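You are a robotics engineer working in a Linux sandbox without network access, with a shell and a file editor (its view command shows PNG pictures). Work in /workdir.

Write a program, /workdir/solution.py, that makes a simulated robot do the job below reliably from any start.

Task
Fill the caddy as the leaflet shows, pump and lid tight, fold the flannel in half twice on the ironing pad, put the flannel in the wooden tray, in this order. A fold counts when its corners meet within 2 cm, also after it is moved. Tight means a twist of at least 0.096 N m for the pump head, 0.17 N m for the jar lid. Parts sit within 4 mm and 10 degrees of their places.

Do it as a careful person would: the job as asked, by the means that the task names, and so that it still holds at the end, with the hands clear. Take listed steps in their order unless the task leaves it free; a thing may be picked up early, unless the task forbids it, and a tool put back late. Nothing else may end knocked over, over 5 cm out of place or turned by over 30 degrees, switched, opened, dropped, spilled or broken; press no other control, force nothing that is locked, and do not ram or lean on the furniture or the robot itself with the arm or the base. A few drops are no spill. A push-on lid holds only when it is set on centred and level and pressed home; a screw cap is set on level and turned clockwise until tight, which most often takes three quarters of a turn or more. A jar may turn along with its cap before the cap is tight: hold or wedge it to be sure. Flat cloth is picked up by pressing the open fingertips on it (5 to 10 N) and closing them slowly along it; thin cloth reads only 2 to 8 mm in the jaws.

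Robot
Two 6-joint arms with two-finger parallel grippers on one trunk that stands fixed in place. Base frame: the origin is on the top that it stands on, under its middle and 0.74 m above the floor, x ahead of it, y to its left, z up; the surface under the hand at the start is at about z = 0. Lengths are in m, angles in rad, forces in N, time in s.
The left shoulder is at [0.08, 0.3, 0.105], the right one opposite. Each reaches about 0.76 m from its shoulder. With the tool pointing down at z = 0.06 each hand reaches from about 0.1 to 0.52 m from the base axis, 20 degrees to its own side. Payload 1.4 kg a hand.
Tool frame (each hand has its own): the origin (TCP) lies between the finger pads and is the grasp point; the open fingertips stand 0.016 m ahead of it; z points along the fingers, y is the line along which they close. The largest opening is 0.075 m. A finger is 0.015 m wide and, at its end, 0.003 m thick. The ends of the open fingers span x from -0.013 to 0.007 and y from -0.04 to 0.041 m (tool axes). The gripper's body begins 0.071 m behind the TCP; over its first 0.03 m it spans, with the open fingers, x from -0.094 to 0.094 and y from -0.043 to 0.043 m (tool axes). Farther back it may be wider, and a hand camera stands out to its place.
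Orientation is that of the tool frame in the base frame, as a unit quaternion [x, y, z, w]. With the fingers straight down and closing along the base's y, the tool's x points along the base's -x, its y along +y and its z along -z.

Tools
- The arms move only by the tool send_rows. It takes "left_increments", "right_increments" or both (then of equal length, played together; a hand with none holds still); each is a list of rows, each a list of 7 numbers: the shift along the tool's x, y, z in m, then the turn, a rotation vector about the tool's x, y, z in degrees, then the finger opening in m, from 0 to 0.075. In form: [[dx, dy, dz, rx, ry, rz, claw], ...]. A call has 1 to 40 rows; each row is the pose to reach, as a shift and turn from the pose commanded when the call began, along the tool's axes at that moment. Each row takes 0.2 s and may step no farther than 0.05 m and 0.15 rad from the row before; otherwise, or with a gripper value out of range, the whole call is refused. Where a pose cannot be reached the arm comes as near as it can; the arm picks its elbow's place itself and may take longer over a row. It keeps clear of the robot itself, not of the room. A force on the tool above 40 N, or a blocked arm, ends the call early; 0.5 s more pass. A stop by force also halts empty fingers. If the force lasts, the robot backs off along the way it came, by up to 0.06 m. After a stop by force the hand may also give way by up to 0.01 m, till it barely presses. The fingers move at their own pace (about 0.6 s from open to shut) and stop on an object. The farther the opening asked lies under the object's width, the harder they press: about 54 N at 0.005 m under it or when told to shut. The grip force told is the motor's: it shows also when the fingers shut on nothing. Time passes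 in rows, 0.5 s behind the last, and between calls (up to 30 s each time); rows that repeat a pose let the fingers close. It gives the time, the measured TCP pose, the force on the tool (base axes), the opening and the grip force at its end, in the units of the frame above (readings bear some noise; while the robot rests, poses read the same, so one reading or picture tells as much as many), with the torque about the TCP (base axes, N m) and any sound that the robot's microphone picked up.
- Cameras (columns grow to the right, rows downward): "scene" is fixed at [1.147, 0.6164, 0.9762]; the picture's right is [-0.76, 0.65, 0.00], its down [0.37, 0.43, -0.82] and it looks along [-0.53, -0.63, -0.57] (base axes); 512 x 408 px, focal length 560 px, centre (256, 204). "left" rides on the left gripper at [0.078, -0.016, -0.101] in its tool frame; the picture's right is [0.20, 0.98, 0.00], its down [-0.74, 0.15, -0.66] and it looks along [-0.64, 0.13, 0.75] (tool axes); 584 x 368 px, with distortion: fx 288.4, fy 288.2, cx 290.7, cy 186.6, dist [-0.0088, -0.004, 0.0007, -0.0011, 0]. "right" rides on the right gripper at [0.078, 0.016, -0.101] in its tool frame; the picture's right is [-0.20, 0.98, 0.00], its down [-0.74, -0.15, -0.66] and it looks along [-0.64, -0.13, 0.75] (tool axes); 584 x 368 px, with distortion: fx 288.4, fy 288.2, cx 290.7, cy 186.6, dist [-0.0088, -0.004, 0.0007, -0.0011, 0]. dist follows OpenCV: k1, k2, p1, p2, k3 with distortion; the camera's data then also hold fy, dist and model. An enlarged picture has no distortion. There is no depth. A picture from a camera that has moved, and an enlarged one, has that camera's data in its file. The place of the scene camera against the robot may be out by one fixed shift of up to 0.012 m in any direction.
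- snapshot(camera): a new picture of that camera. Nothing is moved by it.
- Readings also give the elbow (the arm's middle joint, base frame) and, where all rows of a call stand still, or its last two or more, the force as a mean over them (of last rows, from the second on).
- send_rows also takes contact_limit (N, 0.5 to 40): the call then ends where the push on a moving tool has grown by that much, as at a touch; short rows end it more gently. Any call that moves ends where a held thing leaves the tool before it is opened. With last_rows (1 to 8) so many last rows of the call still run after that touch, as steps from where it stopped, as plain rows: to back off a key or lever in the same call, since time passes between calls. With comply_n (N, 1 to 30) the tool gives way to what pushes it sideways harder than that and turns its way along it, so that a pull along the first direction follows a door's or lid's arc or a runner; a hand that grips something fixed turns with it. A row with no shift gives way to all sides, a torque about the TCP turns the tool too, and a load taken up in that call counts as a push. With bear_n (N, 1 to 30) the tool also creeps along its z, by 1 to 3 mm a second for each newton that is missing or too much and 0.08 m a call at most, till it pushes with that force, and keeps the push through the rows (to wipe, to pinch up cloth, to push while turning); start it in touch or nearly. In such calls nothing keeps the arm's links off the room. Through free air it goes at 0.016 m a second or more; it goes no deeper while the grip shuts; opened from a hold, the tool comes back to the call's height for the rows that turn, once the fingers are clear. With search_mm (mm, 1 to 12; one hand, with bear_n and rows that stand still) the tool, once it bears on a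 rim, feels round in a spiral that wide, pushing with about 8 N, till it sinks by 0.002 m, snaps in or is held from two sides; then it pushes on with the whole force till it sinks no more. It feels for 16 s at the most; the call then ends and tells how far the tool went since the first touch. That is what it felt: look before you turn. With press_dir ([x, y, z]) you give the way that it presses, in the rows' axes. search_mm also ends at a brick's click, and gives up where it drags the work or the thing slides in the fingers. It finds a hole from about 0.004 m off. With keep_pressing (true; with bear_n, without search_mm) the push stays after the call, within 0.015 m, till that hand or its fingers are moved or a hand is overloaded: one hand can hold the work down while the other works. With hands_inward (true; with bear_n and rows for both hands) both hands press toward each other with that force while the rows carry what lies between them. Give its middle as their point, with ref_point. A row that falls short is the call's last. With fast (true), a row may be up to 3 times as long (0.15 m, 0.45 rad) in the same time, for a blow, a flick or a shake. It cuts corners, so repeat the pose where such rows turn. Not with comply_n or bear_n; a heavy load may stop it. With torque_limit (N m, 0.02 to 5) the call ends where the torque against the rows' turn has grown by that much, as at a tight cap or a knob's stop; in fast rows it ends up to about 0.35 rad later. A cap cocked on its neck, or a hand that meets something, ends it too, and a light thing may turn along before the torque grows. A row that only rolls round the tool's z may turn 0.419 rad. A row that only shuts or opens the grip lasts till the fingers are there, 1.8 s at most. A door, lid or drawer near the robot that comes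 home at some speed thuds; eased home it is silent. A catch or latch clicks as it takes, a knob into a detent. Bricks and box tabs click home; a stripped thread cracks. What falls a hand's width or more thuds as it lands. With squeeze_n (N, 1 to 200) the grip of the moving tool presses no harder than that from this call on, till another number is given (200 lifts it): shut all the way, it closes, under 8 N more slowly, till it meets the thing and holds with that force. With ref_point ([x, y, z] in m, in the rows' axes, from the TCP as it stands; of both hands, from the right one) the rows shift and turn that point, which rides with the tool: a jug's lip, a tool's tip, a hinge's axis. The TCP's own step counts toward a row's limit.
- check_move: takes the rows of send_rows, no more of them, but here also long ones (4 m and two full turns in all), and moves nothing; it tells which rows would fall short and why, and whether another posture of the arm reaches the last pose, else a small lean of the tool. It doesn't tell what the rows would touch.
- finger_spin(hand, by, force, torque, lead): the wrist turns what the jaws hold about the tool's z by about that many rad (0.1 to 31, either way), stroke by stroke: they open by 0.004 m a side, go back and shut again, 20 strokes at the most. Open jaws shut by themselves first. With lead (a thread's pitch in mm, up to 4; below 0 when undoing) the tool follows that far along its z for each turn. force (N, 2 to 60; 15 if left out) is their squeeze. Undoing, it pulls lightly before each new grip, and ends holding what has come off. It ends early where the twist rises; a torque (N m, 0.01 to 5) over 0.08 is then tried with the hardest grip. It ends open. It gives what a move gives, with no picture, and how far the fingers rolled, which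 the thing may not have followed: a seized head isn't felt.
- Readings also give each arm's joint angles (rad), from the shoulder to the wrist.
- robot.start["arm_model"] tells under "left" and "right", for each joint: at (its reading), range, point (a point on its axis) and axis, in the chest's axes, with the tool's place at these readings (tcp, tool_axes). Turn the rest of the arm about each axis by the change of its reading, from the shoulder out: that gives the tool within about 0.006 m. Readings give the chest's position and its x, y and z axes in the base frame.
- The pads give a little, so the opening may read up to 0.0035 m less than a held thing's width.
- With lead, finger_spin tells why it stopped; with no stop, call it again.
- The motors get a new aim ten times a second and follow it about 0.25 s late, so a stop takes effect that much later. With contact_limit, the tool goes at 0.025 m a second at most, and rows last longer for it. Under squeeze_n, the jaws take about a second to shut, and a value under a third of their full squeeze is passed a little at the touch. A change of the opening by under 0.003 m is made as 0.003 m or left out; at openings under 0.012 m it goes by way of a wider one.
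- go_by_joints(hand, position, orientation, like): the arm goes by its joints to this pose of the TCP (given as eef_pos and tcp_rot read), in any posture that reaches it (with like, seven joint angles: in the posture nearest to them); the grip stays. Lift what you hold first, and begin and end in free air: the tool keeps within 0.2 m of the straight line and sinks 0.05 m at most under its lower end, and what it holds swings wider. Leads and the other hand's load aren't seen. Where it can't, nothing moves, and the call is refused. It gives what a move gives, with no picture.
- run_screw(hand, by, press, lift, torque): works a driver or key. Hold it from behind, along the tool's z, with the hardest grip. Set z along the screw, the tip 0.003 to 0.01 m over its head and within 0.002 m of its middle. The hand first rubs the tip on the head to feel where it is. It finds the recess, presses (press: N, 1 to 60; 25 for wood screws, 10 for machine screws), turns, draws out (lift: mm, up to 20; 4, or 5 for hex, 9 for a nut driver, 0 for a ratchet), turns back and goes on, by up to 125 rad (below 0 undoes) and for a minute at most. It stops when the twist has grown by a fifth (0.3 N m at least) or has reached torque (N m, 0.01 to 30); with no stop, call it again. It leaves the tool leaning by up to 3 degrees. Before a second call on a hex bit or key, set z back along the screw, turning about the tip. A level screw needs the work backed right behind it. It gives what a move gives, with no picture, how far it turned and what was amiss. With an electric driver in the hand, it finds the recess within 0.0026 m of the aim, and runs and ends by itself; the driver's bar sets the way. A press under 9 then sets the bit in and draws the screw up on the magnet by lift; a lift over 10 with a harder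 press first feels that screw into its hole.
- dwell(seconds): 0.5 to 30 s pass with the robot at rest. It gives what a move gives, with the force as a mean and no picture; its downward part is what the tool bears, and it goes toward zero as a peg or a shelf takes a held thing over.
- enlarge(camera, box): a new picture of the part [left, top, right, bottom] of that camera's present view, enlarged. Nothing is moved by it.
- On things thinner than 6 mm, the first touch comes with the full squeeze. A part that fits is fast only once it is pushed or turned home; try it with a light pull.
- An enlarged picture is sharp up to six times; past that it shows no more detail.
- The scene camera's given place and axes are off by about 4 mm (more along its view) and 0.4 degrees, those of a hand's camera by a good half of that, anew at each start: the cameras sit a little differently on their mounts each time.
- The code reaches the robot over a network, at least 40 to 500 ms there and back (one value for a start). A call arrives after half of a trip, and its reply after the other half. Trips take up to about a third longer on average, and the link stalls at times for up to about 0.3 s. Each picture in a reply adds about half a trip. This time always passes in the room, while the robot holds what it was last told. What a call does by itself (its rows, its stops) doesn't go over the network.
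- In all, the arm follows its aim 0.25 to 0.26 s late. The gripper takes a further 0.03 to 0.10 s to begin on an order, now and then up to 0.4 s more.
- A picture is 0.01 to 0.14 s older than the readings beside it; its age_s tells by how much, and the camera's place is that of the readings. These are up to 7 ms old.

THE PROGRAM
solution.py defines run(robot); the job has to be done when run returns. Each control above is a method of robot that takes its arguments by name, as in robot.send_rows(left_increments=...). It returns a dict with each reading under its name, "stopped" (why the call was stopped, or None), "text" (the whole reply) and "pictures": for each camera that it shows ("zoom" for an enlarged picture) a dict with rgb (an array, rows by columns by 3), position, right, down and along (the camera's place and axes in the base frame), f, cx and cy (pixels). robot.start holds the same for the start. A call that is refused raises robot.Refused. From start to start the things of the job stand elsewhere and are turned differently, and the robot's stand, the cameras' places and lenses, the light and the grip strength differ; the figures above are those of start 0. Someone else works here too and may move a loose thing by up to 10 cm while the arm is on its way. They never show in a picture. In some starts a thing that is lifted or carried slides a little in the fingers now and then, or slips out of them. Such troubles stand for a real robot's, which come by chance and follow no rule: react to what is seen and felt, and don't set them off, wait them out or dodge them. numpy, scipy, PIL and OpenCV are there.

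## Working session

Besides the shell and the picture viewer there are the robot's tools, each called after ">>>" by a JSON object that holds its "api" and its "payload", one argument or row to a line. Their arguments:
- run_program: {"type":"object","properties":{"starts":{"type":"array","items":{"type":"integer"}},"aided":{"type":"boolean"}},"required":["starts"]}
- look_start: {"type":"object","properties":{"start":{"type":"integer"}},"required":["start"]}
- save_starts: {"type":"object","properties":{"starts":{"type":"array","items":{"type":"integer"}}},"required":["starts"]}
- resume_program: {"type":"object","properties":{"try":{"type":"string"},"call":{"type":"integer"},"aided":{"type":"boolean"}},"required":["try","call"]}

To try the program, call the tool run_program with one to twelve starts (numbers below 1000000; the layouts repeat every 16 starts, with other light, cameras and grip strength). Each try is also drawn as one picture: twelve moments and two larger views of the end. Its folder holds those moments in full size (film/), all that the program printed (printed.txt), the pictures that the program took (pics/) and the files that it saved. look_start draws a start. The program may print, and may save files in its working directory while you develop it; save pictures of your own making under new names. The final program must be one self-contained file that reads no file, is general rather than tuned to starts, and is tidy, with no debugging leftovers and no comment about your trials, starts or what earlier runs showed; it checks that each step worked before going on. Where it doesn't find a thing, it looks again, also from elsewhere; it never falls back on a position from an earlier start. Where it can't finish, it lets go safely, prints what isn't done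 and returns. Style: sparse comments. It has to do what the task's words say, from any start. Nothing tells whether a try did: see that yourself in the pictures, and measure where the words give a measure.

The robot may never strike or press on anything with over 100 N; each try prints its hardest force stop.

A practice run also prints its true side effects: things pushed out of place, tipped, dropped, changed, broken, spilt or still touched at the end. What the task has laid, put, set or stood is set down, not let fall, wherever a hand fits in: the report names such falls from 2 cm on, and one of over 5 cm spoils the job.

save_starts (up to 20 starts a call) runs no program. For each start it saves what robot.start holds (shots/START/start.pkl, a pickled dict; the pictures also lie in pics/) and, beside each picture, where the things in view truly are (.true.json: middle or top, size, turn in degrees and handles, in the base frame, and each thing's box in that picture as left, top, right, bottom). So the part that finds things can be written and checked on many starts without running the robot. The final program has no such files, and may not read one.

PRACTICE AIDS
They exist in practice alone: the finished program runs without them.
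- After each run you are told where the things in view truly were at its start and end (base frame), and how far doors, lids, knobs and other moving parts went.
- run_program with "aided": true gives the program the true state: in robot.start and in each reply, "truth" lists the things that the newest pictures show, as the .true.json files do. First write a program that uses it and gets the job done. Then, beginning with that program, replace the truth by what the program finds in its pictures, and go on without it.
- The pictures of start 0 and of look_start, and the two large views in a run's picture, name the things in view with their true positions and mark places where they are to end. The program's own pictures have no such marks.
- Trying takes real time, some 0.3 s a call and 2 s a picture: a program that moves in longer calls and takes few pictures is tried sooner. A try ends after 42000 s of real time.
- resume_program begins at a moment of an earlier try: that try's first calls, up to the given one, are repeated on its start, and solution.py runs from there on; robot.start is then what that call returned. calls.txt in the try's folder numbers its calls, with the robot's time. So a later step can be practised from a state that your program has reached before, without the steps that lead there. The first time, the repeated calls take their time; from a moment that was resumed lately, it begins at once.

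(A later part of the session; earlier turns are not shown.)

>>> {"api": "run_program", "payload": {
  "starts": [508,509,510,511,512,513,514,515,516,517]
}}

```text
start 508: the program ran to its end; ended at 1156 s after 687 calls; force stops 0; side effects: none; picture: runs/059_start508/film.png
truly, at the start (base frame, m): dispenser bottle middle [0.296, -0.75, 0.049], turned 95.0 degrees; hand cream jar middle [0.277, -0.589, 0.021], turned 87.0 degrees; tealight holder middle [0.37, -0.695, 0.017], turned 90.0 degrees; red tealight middle [0.465, -0.555, 0.008], turned 90.0 degrees; amber glass shade middle [0.394, -0.552, 0.028], turned 97.0 degrees; soap dish middle [0.447, -0.75, 0.008], turned -168.0 degrees; slatted soap rest middle [0.285, -0.522, 0.008], turned 90.0 degrees; honey soap middle [0.45, -0.641, 0.011], turned 178.0 degrees; pump head middle [0.285, -0.668, 0.051], turned 82.0 degrees; jar lid middle [0.341, -0.822, 0.007], turned 100.0 degrees; flannel middle [0.309, -0.305, 0.025], its own corners [[0.464, -0.442, 0.026], [0.446, -0.161, 0.027], [0.163, -0.174, 0.025], [0.181, -0.455, 0.025]], 100% lying open; ironing pad top [0.31, -0.306, 0.022], turned 91.0 degrees; wooden tray top [0.226, 0.045, 0.005], turned 119.0 degrees; caddy leaflet middle [-0.034, -0.693, 0.133], turned 90.0 degrees; bamboo caddy middle [0.18, -0.665, 0.009], turned 90.0 degrees; pump block middle [0.279, -0.667, 0.027], turned 82.0 degrees
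truly, at the end (base frame, m): dispenser bottle middle [0.178, -0.752, 0.055], turned 48.0 degrees; hand cream jar middle [0.181, -0.685, 0.027], turned -19.0 degrees; tealight holder middle [0.179, -0.62, 0.023], turned 28.0 degrees; amber glass shade middle [0.179, -0.619, 0.06], turned 82.0 degrees; soap dish middle [0.18, -0.548, 0.014], turned -90.0 degrees; slatted soap rest middle [0.179, -0.547, 0.025], turned 90.0 degrees; honey soap middle [0.178, -0.544, 0.044], turned 89.0 degrees; pump head middle [0.184, -0.752, 0.088], turned 88.0 degrees; jar lid middle [0.181, -0.685, 0.045], turned -172.0 degrees; flannel middle [0.213, 0.076, 0.019], its own corners [[0.122, 0.092, 0.024], [0.127, 0.1, 0.029], [0.118, 0.096, 0.008], [0.137, 0.1, 0.033]], 27% lying open; ironing pad top [0.31, -0.306, 0.022], turned 91.0 degrees; wooden tray top [0.225, 0.047, 0.005], turned 119.0 degrees; ironing pad middle [0.31, -0.306, 0.011], turned 91.0 degrees; wooden tray middle [0.225, 0.047, 0.015], turned 119.0 degrees; bamboo caddy middle [0.18, -0.65, 0.009], turned 89.0 degrees; pump block middle [0.278, -0.667, 0.027], turned 82.0 degrees

start 509: the program ran to its end; ended at 1004 s after 647 calls; force stops 0; side effects: none; picture: runs/059_start509/film.png
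truly, at the start (base frame, m): dispenser bottle middle [0.327, -0.731, 0.049], turned 75.0 degrees; hand cream jar middle [0.342, -0.544, 0.021], turned 77.0 degrees; tealight holder middle [0.42, -0.644, 0.017], turned 90.0 degrees; red tealight middle [0.459, -0.579, 0.008], turned 81.0 degrees; amber glass shade middle [0.416, -0.506, 0.028], turned 93.0 degrees; soap dish middle [0.513, -0.672, 0.008], turned 180.0 degrees; slatted soap rest middle [0.335, -0.472, 0.008], turned 90.0 degrees; honey soap middle [0.494, -0.478, 0.011], turned 160.0 degrees; pump head middle [0.348, -0.644, 0.051], turned 77.0 degrees; jar lid middle [0.429, -0.731, 0.007], turned 112.0 degrees; flannel middle [0.327, -0.246, 0.025], its own corners [[0.476, -0.388, 0.026], [0.469, -0.107, 0.027], [0.186, -0.109, 0.025], [0.193, -0.39, 0.025]], 100% lying open; ironing pad top [0.328, -0.247, 0.022], turned 89.0 degrees; wooden tray top [0.328, 0.091, 0.005], turned 60.0 degrees; bamboo caddy middle [0.23, -0.615, 0.009], turned 90.0 degrees; caddy leaflet middle [0.05, -0.693, 0.133], turned 94.0 degrees; pump block middle [0.342, -0.643, 0.027], turned 77.0 degrees
truly, at the end (base frame, m): dispenser bottle middle [0.224, -0.708, 0.055], turned 48.0 degrees; hand cream jar middle [0.227, -0.64, 0.027], turned 45.0 degrees; tealight holder middle [0.226, -0.574, 0.023], turned 37.0 degrees; amber glass shade middle [0.225, -0.573, 0.06], turned 41.0 degrees; soap dish middle [0.227, -0.503, 0.014], turned -90.0 degrees; slatted soap rest middle [0.226, -0.502, 0.025], turned 90.0 degrees; honey soap middle [0.227, -0.504, 0.044], turned 90.0 degrees; pump head middle [0.231, -0.707, 0.088], turned 93.0 degrees; jar lid middle [0.227, -0.64, 0.045], turned 140.0 degrees;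 flannel middle [0.357, 0.113, 0.019], its own corners [[0.342, 0.198, 0.031], [0.339, 0.2, 0.016], [0.338, 0.2, 0.008], [0.34, 0.197, 0.037]], 27% lying open; ironing pad top [0.328, -0.247, 0.022], turned 89.0 degrees; wooden tray top [0.328, 0.092, 0.005], turned 60.0 degrees; ironing pad middle [0.328, -0.247, 0.011], turned 89.0 degrees; wooden tray middle [0.328, 0.092, 0.015], turned 60.0 degrees; bamboo caddy middle [0.227, -0.605, 0.009], turned 89.0 degrees; pump block middle [0.341, -0.642, 0.027], turned 77.0 degrees

start 510: the program ran to its end; ended at 1297 s after 622 calls; force stops 0; side effects: none; picture: runs/059_start510/film.png
truly, at the start (base frame, m): dispenser bottle middle [0.34, -0.752, 0.049], turned 106.0 degrees; hand cream jar middle [0.338, -0.577, 0.021], turned 111.0 degrees; tealight holder middle [0.423, -0.645, 0.017], turned 91.0 degrees; red tealight middle [0.419, -0.579, 0.008], turned 81.0 degrees; amber glass shade middle [0.466, -0.486, 0.028], turned 71.0 degrees; soap dish middle [0.498, -0.698, 0.008], turned 174.0 degrees; slatted soap rest middle [0.347, -0.487, 0.008], turned 115.0 degrees; honey soap middle [0.495, -0.581, 0.011], turned -172.0 degrees; pump head middle [0.347, -0.679, 0.051], turned 88.0 degrees; jar lid middle [0.422, -0.748, 0.007], turned 93.0 degrees; flannel middle [0.329, -0.242, 0.025], its own corners [[0.487, -0.376, 0.026], [0.465, -0.096, 0.027], [0.181, -0.113, 0.025], [0.203, -0.394, 0.025]], 100% lying open; ironing pad top [0.331, -0.243, 0.022], turned 92.0 degrees; wooden tray top [0.28, 0.1, 0.005], turned 70.0 degrees; bamboo caddy middle [0.23, -0.615, 0.009], turned 90.0 degrees; pump block middle [0.34, -0.679, 0.027], turned 88.0 degrees; caddy leaflet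 middle [-0.006, -0.641, 0.133], turned 83.0 degrees
truly, at the end (base frame, m): dispenser bottle middle [0.228, -0.701, 0.055], turned 72.0 degrees; hand cream jar middle [0.231, -0.633, 0.027], turned -5.0 degrees; tealight holder middle [0.23, -0.567, 0.023], turned 50.0 degrees; amber glass shade middle [0.229, -0.566, 0.06], turned 40.0 degrees; soap dish middle [0.23, -0.498, 0.014], turned -91.0 degrees; slatted soap rest middle [0.229, -0.498, 0.025], turned 89.0 degrees; honey soap middle [0.229, -0.499, 0.044], turned -91.0 degrees; pump head middle [0.235, -0.701, 0.088], turned 91.0 degrees; jar lid middle [0.231, -0.633, 0.045], turned 175.0 degrees; flannel middle [0.297, 0.131, 0.019], its own corners [[0.262, 0.214, 0.034], [0.262, 0.212, 0.016], [0.26, 0.213, 0.008], [0.261, 0.207, 0.035]], 27% lying open; ironing pad top [0.331, -0.244, 0.022], turned 92.0 degrees; wooden tray top [0.28, 0.101, 0.005], turned 71.0 degrees; ironing pad middle [0.331, -0.244, 0.011], turned 92.0 degrees; wooden tray middle [0.28, 0.101, 0.015], turned 71.0 degrees; bamboo caddy middle [0.23, -0.598, 0.009], turned 90.0 degrees; caddy leaflet middle [-0.006, -0.641, 0.133], turned 83.0 degrees

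start 511: the program ran to its end; ended at 1161 s after 698 calls; force stops 0; side effects: none; picture: runs/059_start511/film.png
truly, at the start (base frame, m): dispenser bottle middle [0.281, -0.749, 0.049], turned 91.0 degrees; hand cream jar middle [0.273, -0.589, 0.021], turned 89.0 degrees; tealight holder middle [0.364, -0.697, 0.017], turned 86.0 degrees; red tealight middle [0.387, -0.636, 0.008], turned 89.0 degrees; amber glass shade middle [0.378, -0.568, 0.028], turned 98.0 degrees; soap dish middle [0.459, -0.74, 0.008], turned 177.0 degrees; slatted soap rest middle [0.284, -0.525, 0.008], turned 90.0 degrees; honey soap middle [0.449, -0.634, 0.011], turned -171.0 degrees; pump head middle [0.29, -0.666, 0.051], turned 91.0 degrees; jar lid middle [0.372, -0.81, 0.007], turned 58.0 degrees; flannel middle [0.299, -0.311, 0.025], its own corners [[0.455, -0.446, 0.026], [0.435, -0.166, 0.027], [0.152, -0.18, 0.025], [0.171, -0.461, 0.025]], 100% lying open; ironing pad top [0.3, -0.312, 0.022], turned 92.0 degrees; wooden tray top [0.211, 0.019, 0.005], turned 111.0 degrees; caddy leaflet middle [0.008, -0.746, 0.133], turned 91.0 degrees; bamboo caddy middle [0.18, -0.665, 0.009], turned 90.0 degrees; pump block middle [0.283, -0.666, 0.027], turned 91.0 degrees
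truly, at the end (base frame, m): dispenser bottle middle [0.18, -0.747, 0.055], turned 117.0 degrees; hand cream jar middle [0.179, -0.681, 0.027], turned -76.0 degrees; tealight holder middle [0.179, -0.615, 0.023], turned 72.0 degrees; amber glass shade middle [0.179, -0.615, 0.06], turned 125.0 degrees; soap dish middle [0.177, -0.546, 0.014], turned -89.0 degrees; slatted soap rest middle [0.176, -0.546, 0.025], turned 91.0 degrees; honey soap middle [0.177, -0.547, 0.044], turned -90.0 degrees; pump head middle [0.186, -0.747, 0.088], turned 90.0 degrees; jar lid middle [0.179, -0.681, 0.045], turned 87.0 degrees; flannel middle [0.2, 0.054, 0.019], its own corners [[0.119, 0.094, 0.024], [0.12, 0.094, 0.017], [0.117, 0.091, 0.008], [0.119, 0.087, 0.03]], 26% lying open; ironing pad top [0.3, -0.312, 0.022], turned 92.0 degrees; wooden tray top [0.209, 0.023, 0.005], turned 111.0 degrees; ironing pad middle [0.3, -0.312, 0.011], turned 92.0 degrees; wooden tray middle [0.209, 0.023, 0.015], turned 111.0 degrees; bamboo caddy middle [0.18, -0.646, 0.009], turned 91.0 degrees; pump block middle [0.283, -0.665, 0.027], turned 91.0 degrees

start 512: the program ran to its end; ended at 971 s after 659 calls; force stops 0; side effects: none; picture: runs/059_start512/film.png
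truly, at the start (base frame, m): dispenser bottle middle [0.331, -0.718, 0.049], turned 115.0 degrees; hand cream jar middle [0.336, -0.536, 0.021], turned 95.0 degrees; tealight holder middle [0.423, -0.653, 0.017], turned 89.0 degrees; red tealight middle [0.422, -0.572, 0.008], turned 62.0 degrees; amber glass shade middle [0.423, -0.491, 0.028], turned 89.0 degrees; soap dish middle [0.496, -0.669, 0.008], turned -173.0 degrees; slatted soap rest middle [0.335, -0.472, 0.008], turned 90.0 degrees; honey soap middle [0.495, -0.511, 0.011], turned 171.0 degrees; pump head middle [0.351, -0.62, 0.051], turned 95.0 degrees; jar lid middle [0.415, -0.771, 0.007], turned 91.0 degrees; flannel middle [0.324, -0.249, 0.025], its own corners [[0.48, -0.384, 0.026], [0.459, -0.103, 0.027], [0.176, -0.119, 0.025], [0.197, -0.4, 0.025]], 100% lying open; ironing pad top [0.325, -0.25, 0.022], turned 92.0 degrees; wooden tray top [0.231, 0.061, 0.005], turned 82.0 degrees; bamboo caddy middle [0.23, -0.615, 0.009], turned 90.0 degrees; caddy leaflet middle [0.059, -0.654, 0.133], turned 90.0 degrees; pump block middle [0.344, -0.621, 0.027], turned 95.0 degrees
truly, at the end (base frame, m): dispenser bottle middle [0.228, -0.715, 0.055], turned 101.0 degrees; hand cream jar middle [0.231, -0.648, 0.027], turned -26.0 degrees; tealight holder middle [0.228, -0.582, 0.023], turned 42.0 degrees; amber glass shade middle [0.229, -0.582, 0.06], turned 158.0 degrees; soap dish middle [0.229, -0.511, 0.014], turned -90.0 degrees; slatted soap rest middle [0.228, -0.511, 0.025], turned 90.0 degrees; honey soap middle [0.229, -0.512, 0.044], turned 90.0 degrees; pump head middle [0.234, -0.715, 0.088], turned 89.0 degrees; jar lid middle [0.231, -0.648, 0.045], turned 135.0 degrees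; flannel middle [0.244, 0.117, 0.017], its own corners [[0.19, 0.192, 0.022], [0.186, 0.193, 0.014], [0.19, 0.187, 0.008], [0.208, 0.191, 0.033]], 28% lying open; ironing pad top [0.325, -0.25, 0.022], turned 92.0 degrees; wooden tray top [0.235, 0.085, 0.005], turned 81.0 degrees; ironing pad middle [0.325, -0.25, 0.011], turned 92.0 degrees; wooden tray middle [0.235, 0.085, 0.015], turned 81.0 degrees; bamboo caddy middle [0.23, -0.613, 0.009], turned 90.0 degrees; pump block middle [0.344, -0.62, 0.027], turned 95.0 degrees

start 513: the program ran to its end; ended at 1633 s after 755 calls; force stops 0; side effects: wr bottle on the floor; wr pump on the floor; picture: runs/059_start513/film.png
truly, at the start (base frame, m): dispenser bottle middle [0.283, -0.778, 0.049], turned 113.0 degrees; hand cream jar middle [0.275, -0.604, 0.021], turned 82.0 degrees; tealight holder middle [0.37, -0.695, 0.017], turned 90.0 degrees; red tealight middle [0.434, -0.636, 0.008], turned 73.0 degrees; amber glass shade middle [0.367, -0.556, 0.028], turned 75.0 degrees; soap dish middle [0.455, -0.785, 0.008], turned 179.0 degrees; slatted soap rest middle [0.285, -0.522, 0.008], turned 90.0 degrees; honey soap middle [0.448, -0.557, 0.011], turned -158.0 degrees; pump head middle [0.301, -0.697, 0.051], turned 98.0 degrees; jar lid middle [0.382, -0.774, 0.007], turned 91.0 degrees; flannel middle [0.297, -0.3, 0.025], its own corners [[0.462, -0.425, 0.026], [0.424, -0.146, 0.027], [0.142, -0.18, 0.025], [0.181, -0.459, 0.025]], 100% lying open; ironing pad top [0.299, -0.301, 0.022], turned 95.0 degrees; wooden tray top [0.23, 0.028, 0.005], turned 89.0 degrees; bamboo caddy middle [0.18, -0.665, 0.009], turned 90.0 degrees; caddy leaflet middle [-0.06, -0.607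, 0.133], turned 81.0 degrees; pump block middle [0.295, -0.698, 0.027], turned 98.0 degrees
truly, at the end (base frame, m): hand cream jar middle [0.113, -0.69, 0.027], turned 140.0 degrees; tealight holder middle [0.17, -0.654, 0.023], turned -102.0 degrees; red tealight middle [0.197, -0.703, 0.02], turned 35.0 degrees; amber glass shade middle [0.22, -0.738, 0.026], turned -146.0 degrees; soap dish middle [0.23, -0.619, 0.014], turned -148.0 degrees; slatted soap rest middle [0.285, -0.524, 0.008], turned 92.0 degrees; honey soap middle [0.448, -0.557, 0.011], turned -158.0 degrees; jar lid middle [0.113, -0.69, 0.045], turned -47.0 degrees; flannel middle [0.236, 0.063, 0.02], its own corners [[0.184, 0.138, 0.039], [0.176, 0.131, 0.02], [0.177, 0.131, 0.008], [0.179, 0.122, 0.034]], 26% lying open; ironing pad top [0.299, -0.301, 0.022], turned 95.0 degrees; wooden tray top [0.23, 0.031, 0.005], turned 89.0 degrees; ironing pad middle [0.299, -0.301, 0.011], turned 95.0 degrees; wooden tray middle [0.23, 0.031, 0.015], turned 89.0 degrees; bamboo caddy middle [0.144, -0.67, 0.009], turned 32.0 degrees; pump block middle [0.295, -0.697, 0.027], turned 98.0 degrees; caddy leaflet middle [-0.084, -0.6, 0.133], turned 78.0 degrees
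Not done: the rest (the rest does not go into its place).
Not done: the soap (its base is missing).

start 514: the program ran to its end; ended at 944 s after 617 calls; force stops 0; side effects: none; picture: runs/059_start514/film.png
truly, at the start (base frame, m): dispenser bottle middle [0.325, -0.729, 0.049], turned 102.0 degrees; hand cream jar middle [0.349, -0.558, 0.021], turned 85.0 degrees; tealight holder middle [0.42, -0.645, 0.017], turned 90.0 degrees; red tealight middle [0.42, -0.585, 0.008], turned 90.0 degrees; amber glass shade middle [0.433, -0.519, 0.028], turned 72.0 degrees; soap dish middle [0.504, -0.678, 0.008], turned 171.0 degrees; slatted soap rest middle [0.344, -0.487, 0.008], turned 85.0 degrees; honey soap middle [0.51, -0.549, 0.011], turned -178.0 degrees; pump head middle [0.345, -0.637, 0.051], turned 105.0 degrees; jar lid middle [0.416, -0.758, 0.007], turned 69.0 degrees; flannel middle [0.319, -0.263, 0.025], its own corners [[0.473, -0.4, 0.026], [0.458, -0.119, 0.027], [0.174, -0.13, 0.025], [0.19, -0.411, 0.025]], 100% lying open; ironing pad top [0.321, -0.264, 0.022], turned 91.0 degrees; bamboo caddy middle [0.23, -0.615, 0.009], turned 90.0 degrees; pump block middle [0.339, -0.638, 0.027], turned 105.0 degrees; caddy leaflet middle [-0.012, -0.643, 0.133], turned 91.0 degrees; wooden tray middle [0.23, 0.053, 0.015], turned 79.0 degrees
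truly, at the end (base frame, m): dispenser bottle middle [0.229, -0.713, 0.055], turned 75.0 degrees; hand cream jar middle [0.229, -0.647, 0.027], turned -6.0 degrees; tealight holder middle [0.229, -0.581, 0.023], turned 15.0 degrees; amber glass shade middle [0.228, -0.581, 0.06], turned 47.0 degrees; soap dish middle [0.229, -0.511, 0.014], turned -91.0 degrees; slatted soap rest middle [0.229, -0.51, 0.025], turned 89.0 degrees; honey soap middle [0.227, -0.509, 0.044], turned 89.0 degrees; pump head middle [0.235, -0.714, 0.088], turned 86.0 degrees; jar lid middle [0.229, -0.647, 0.045], turned 52.0 degrees; flannel middle [0.253, 0.1, 0.021], its own corners [[0.203, 0.174, 0.023], [0.209, 0.181, 0.025], [0.205, 0.182, 0.008], [0.206, 0.168, 0.028]], 26% lying open; ironing pad top [0.321, -0.264, 0.022], turned 91.0 degrees; wooden tray top [0.237, 0.075, 0.005], turned 79.0 degrees; ironing pad middle [0.321, -0.264, 0.011], turned 91.0 degrees; wooden tray middle [0.237, 0.075, 0.015], turned 79.0 degrees; bamboo caddy middle [0.23, -0.613, 0.009], turned 90.0 degrees; pump block middle [0.339, -0.638, 0.027], turned 105.0 degrees

start 515: the program ran to its end; ended at 1019 s after 619 calls; force stops 0; side effects: none; picture: runs/059_start515/film.png
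truly, at the start (base frame, m): dispenser bottle middle [0.351, -0.719, 0.049], turned 86.0 degrees; hand cream jar middle [0.326, -0.539, 0.021], turned 94.0 degrees; tealight holder middle [0.42, -0.645, 0.017], turned 90.0 degrees; red tealight middle [0.42, -0.585, 0.008], turned 90.0 degrees; amber glass shade middle [0.429, -0.517, 0.028], turned 86.0 degrees; soap dish middle [0.497, -0.669, 0.008], turned 178.0 degrees; slatted soap rest middle [0.345, -0.467, 0.008], turned 88.0 degrees; honey soap middle [0.505, -0.552, 0.011], turned 168.0 degrees; pump head middle [0.342, -0.618, 0.051], turned 81.0 degrees; jar lid middle [0.448, -0.753, 0.007], turned 89.0 degrees; flannel middle [0.293, -0.262, 0.025], its own corners [[0.444, -0.402, 0.026], [0.434, -0.121, 0.027], [0.15, -0.127, 0.025], [0.16, -0.408, 0.025]], 100% lying open; ironing pad top [0.294, -0.263, 0.022], turned 90.0 degrees; wooden tray top [0.255, 0.064, 0.005], turned 81.0 degrees; bamboo caddy middle [0.23, -0.615, 0.009], turned 90.0 degrees; pump block middle [0.336, -0.617, 0.027], turned 81.0 degrees; caddy leaflet middle [-0.015, -0.64, 0.133], turned 81.0 degrees
truly, at the end (base frame, m): dispenser bottle middle [0.227, -0.715, 0.055], turned 34.0 degrees; hand cream jar middle [0.23, -0.646, 0.027], turned -85.0 degrees; tealight holder middle [0.229, -0.581, 0.023], turned 73.0 degrees; amber glass shade middle [0.229, -0.581, 0.06], turned 54.0 degrees; soap dish middle [0.229, -0.51, 0.014], turned -91.0 degrees; slatted soap rest middle [0.23, -0.51, 0.025], turned 88.0 degrees; honey soap middle [0.23, -0.511, 0.044], turned 88.0 degrees; pump head middle [0.233, -0.715, 0.088], turned 89.0 degrees; jar lid middle [0.23, -0.646, 0.045], turned 95.0 degrees; flannel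 middle [0.27, 0.094, 0.019], its own corners [[0.227, 0.171, 0.022], [0.219, 0.172, 0.016], [0.215, 0.173, 0.008], [0.225, 0.164, 0.034]], 28% lying open; ironing pad top [0.294, -0.263, 0.022], turned 90.0 degrees; wooden tray top [0.255, 0.066, 0.005], turned 80.0 degrees; ironing pad middle [0.294, -0.263, 0.011], turned 90.0 degrees; wooden tray middle [0.255, 0.066, 0.015], turned 80.0 degrees; bamboo caddy middle [0.229, -0.611, 0.009], turned 89.0 degrees; pump block middle [0.336, -0.616, 0.027], turned 81.0 degrees

start 516: the program ran to its end; ended at 1129 s after 652 calls; force stops 0; side effects: none; picture: runs/059_start516/film.png
truly, at the start (base frame, m): dispenser bottle middle [0.33, -0.739, 0.049], turned 98.0 degrees; hand cream jar middle [0.321, -0.55, 0.021], turned 84.0 degrees; tealight holder middle [0.414, -0.646, 0.017], turned 94.0 degrees; red tealight middle [0.411, -0.562, 0.008], turned 96.0 degrees; amber glass shade middle [0.42, -0.48, 0.028], turned 79.0 degrees; soap dish middle [0.501, -0.695, 0.008], turned 161.0 degrees; slatted soap rest middle [0.335, -0.472, 0.008], turned 90.0 degrees; honey soap middle [0.505, -0.492, 0.011], turned -162.0 degrees; pump head middle [0.339, -0.631, 0.051], turned 87.0 degrees; jar lid middle [0.413, -0.769, 0.007], turned 82.0 degrees; flannel middle [0.31, -0.254, 0.025], its own corners [[0.457, -0.399, 0.026], [0.455, -0.118, 0.027], [0.172, -0.114, 0.025], [0.173, -0.396, 0.025]], 100% lying open; ironing pad top [0.311, -0.255, 0.022], turned 88.0 degrees; wooden tray top [0.363, 0.072, 0.005], turned 78.0 degrees; bamboo caddy middle [0.23, -0.615, 0.009], turned 90.0 degrees; caddy leaflet middle [0.022, -0.671, 0.133], turned 99.0 degrees; pump block middle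 [0.333, -0.63, 0.027], turned 87.0 degrees
truly, at the end (base frame, m): dispenser bottle middle [0.23, -0.715, 0.055], turned 54.0 degrees; hand cream jar middle [0.232, -0.649, 0.027], turned 68.0 degrees; tealight holder middle [0.23, -0.584, 0.023], turned 18.0 degrees; amber glass shade middle [0.229, -0.583, 0.06], turned 82.0 degrees; soap dish middle [0.229, -0.512, 0.014], turned -90.0 degrees; slatted soap rest middle [0.228, -0.512, 0.025], turned 90.0 degrees; honey soap middle [0.229, -0.514, 0.044], turned 90.0 degrees; pump head middle [0.236, -0.715, 0.088], turned 92.0 degrees; jar lid middle [0.232, -0.649, 0.045], turned -109.0 degrees; flannel middle [0.375, 0.104, 0.018], its own corners [[0.323, 0.183, 0.033], [0.33, 0.181, 0.019], [0.323, 0.182, 0.008], [0.327, 0.172, 0.042]], 26% lying open; ironing pad top [0.311, -0.255, 0.022], turned 88.0 degrees; wooden tray top [0.363, 0.072, 0.005], turned 78.0 degrees; ironing pad middle [0.311, -0.255, 0.011], turned 88.0 degrees; wooden tray middle [0.363, 0.072, 0.015], turned 78.0 degrees; bamboo caddy middle [0.231, -0.614, 0.009], turned 90.0 degrees; pump block middle [0.333, -0.63, 0.027], turned 87.0 degrees

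start 517: the program ran to its end; ended at 1129 s after 599 calls; force stops 0; side effects: none; picture: runs/059_start517/film.png
truly, at the start (base frame, m): dispenser bottle middle [0.344, -0.704, 0.049], turned 110.0 degrees; hand cream jar middle [0.33, -0.542, 0.021], turned 86.0 degrees; tealight holder middle [0.422, -0.648, 0.017], turned 89.0 degrees; red tealight middle [0.437, -0.567, 0.008], turned 52.0 degrees; amber glass shade middle [0.429, -0.47, 0.028], turned 73.0 degrees; soap dish middle [0.502, -0.695, 0.008], turned -170.0 degrees; slatted soap rest middle [0.338, -0.457, 0.008], turned 84.0 degrees; honey soap middle [0.513, -0.497, 0.011], turned 167.0 degrees; pump head middle [0.348, -0.619, 0.051], turned 93.0 degrees; jar lid middle [0.423, -0.746, 0.007], turned 97.0 degrees; flannel middle [0.309, -0.246, 0.025], its own corners [[0.465, -0.381, 0.026], [0.446, -0.101, 0.027], [0.162, -0.115, 0.025], [0.181, -0.396, 0.025]], 100% lying open; ironing pad top [0.31, -0.247, 0.022], turned 91.0 degrees; wooden tray top [0.295, 0.084, 0.005], turned 77.0 degrees; bamboo caddy middle [0.23, -0.615, 0.009], turned 90.0 degrees; pump block middle [0.342, -0.619, 0.027], turned 93.0 degrees; caddy leaflet middle [0.002, -0.656, 0.133], turned 100.0 degrees
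truly, at the end (base frame, m): dispenser bottle middle [0.229, -0.713, 0.055], turned 115.0 degrees; hand cream jar middle [0.231, -0.647, 0.027], turned -125.0 degrees; tealight holder middle [0.23, -0.581, 0.023], turned 19.0 degrees; amber glass shade middle [0.229, -0.582, 0.06], turned 43.0 degrees; soap dish middle [0.229, -0.511, 0.014], turned -91.0 degrees; slatted soap rest middle [0.229, -0.511, 0.025], turned 89.0 degrees; honey soap middle [0.229, -0.512, 0.044], turned 90.0 degrees; pump head middle [0.236, -0.713, 0.088], turned 91.0 degrees; jar lid middle [0.231, -0.647, 0.045], turned 71.0 degrees; flannel middle [0.307, 0.119, 0.019], its own corners [[0.265, 0.197, 0.021], [0.261, 0.198, 0.015], [0.258, 0.198, 0.008], [0.267, 0.193, 0.033]], 27% lying open; ironing pad top [0.31, -0.248, 0.022], turned 92.0 degrees; wooden tray top [0.296, 0.089, 0.005], turned 77.0 degrees; ironing pad middle [0.31, -0.248, 0.011], turned 92.0 degrees; wooden tray middle [0.296, 0.089, 0.015], turned 77.0 degrees; bamboo caddy middle [0.23, -0.612, 0.009], turned 90.0 degrees; pump block middle [0.342, -0.619, 0.027], turned 93.0 degrees
```

View /workdir/runs/059_start513/film.png

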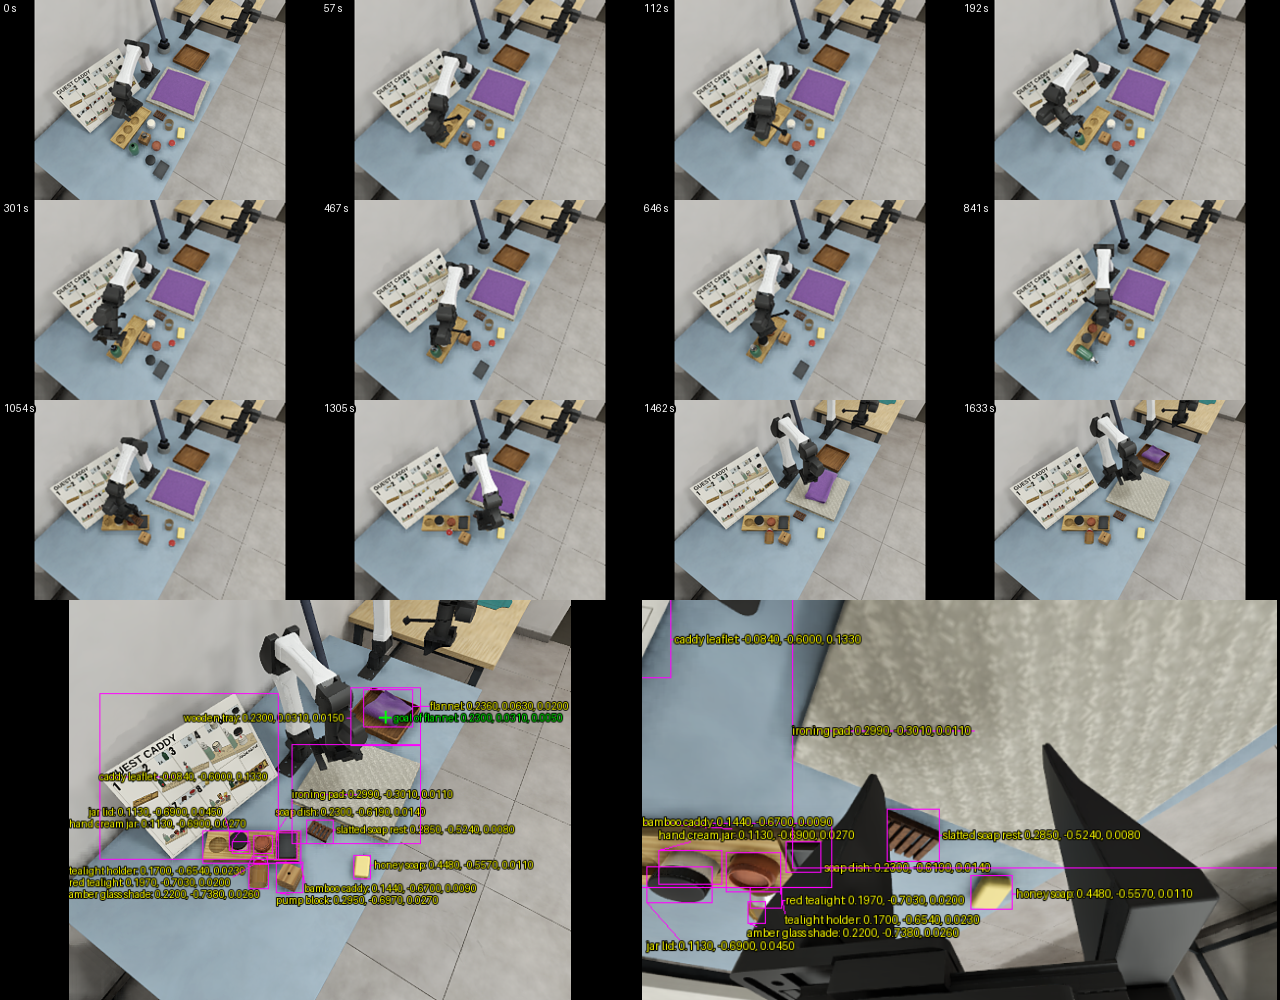

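```bash
cd /workdir; cmp solution.py dev/tidy_059.py && echo same; python3 -m py_compile solution.py && echo compiles; ls runs/059_start513 | head; cat runs/059_start513/printed.txt | head -40; wc -l runs/059_start513/calls.txt
```

```text
same
compiles
calls.txt
film
film.png
pics
printed.txt
solution.py
Not done: the rest (the rest does not go into its place).
Not done: the soap (its base is missing).
755 runs/059_start513/calls.txt
```

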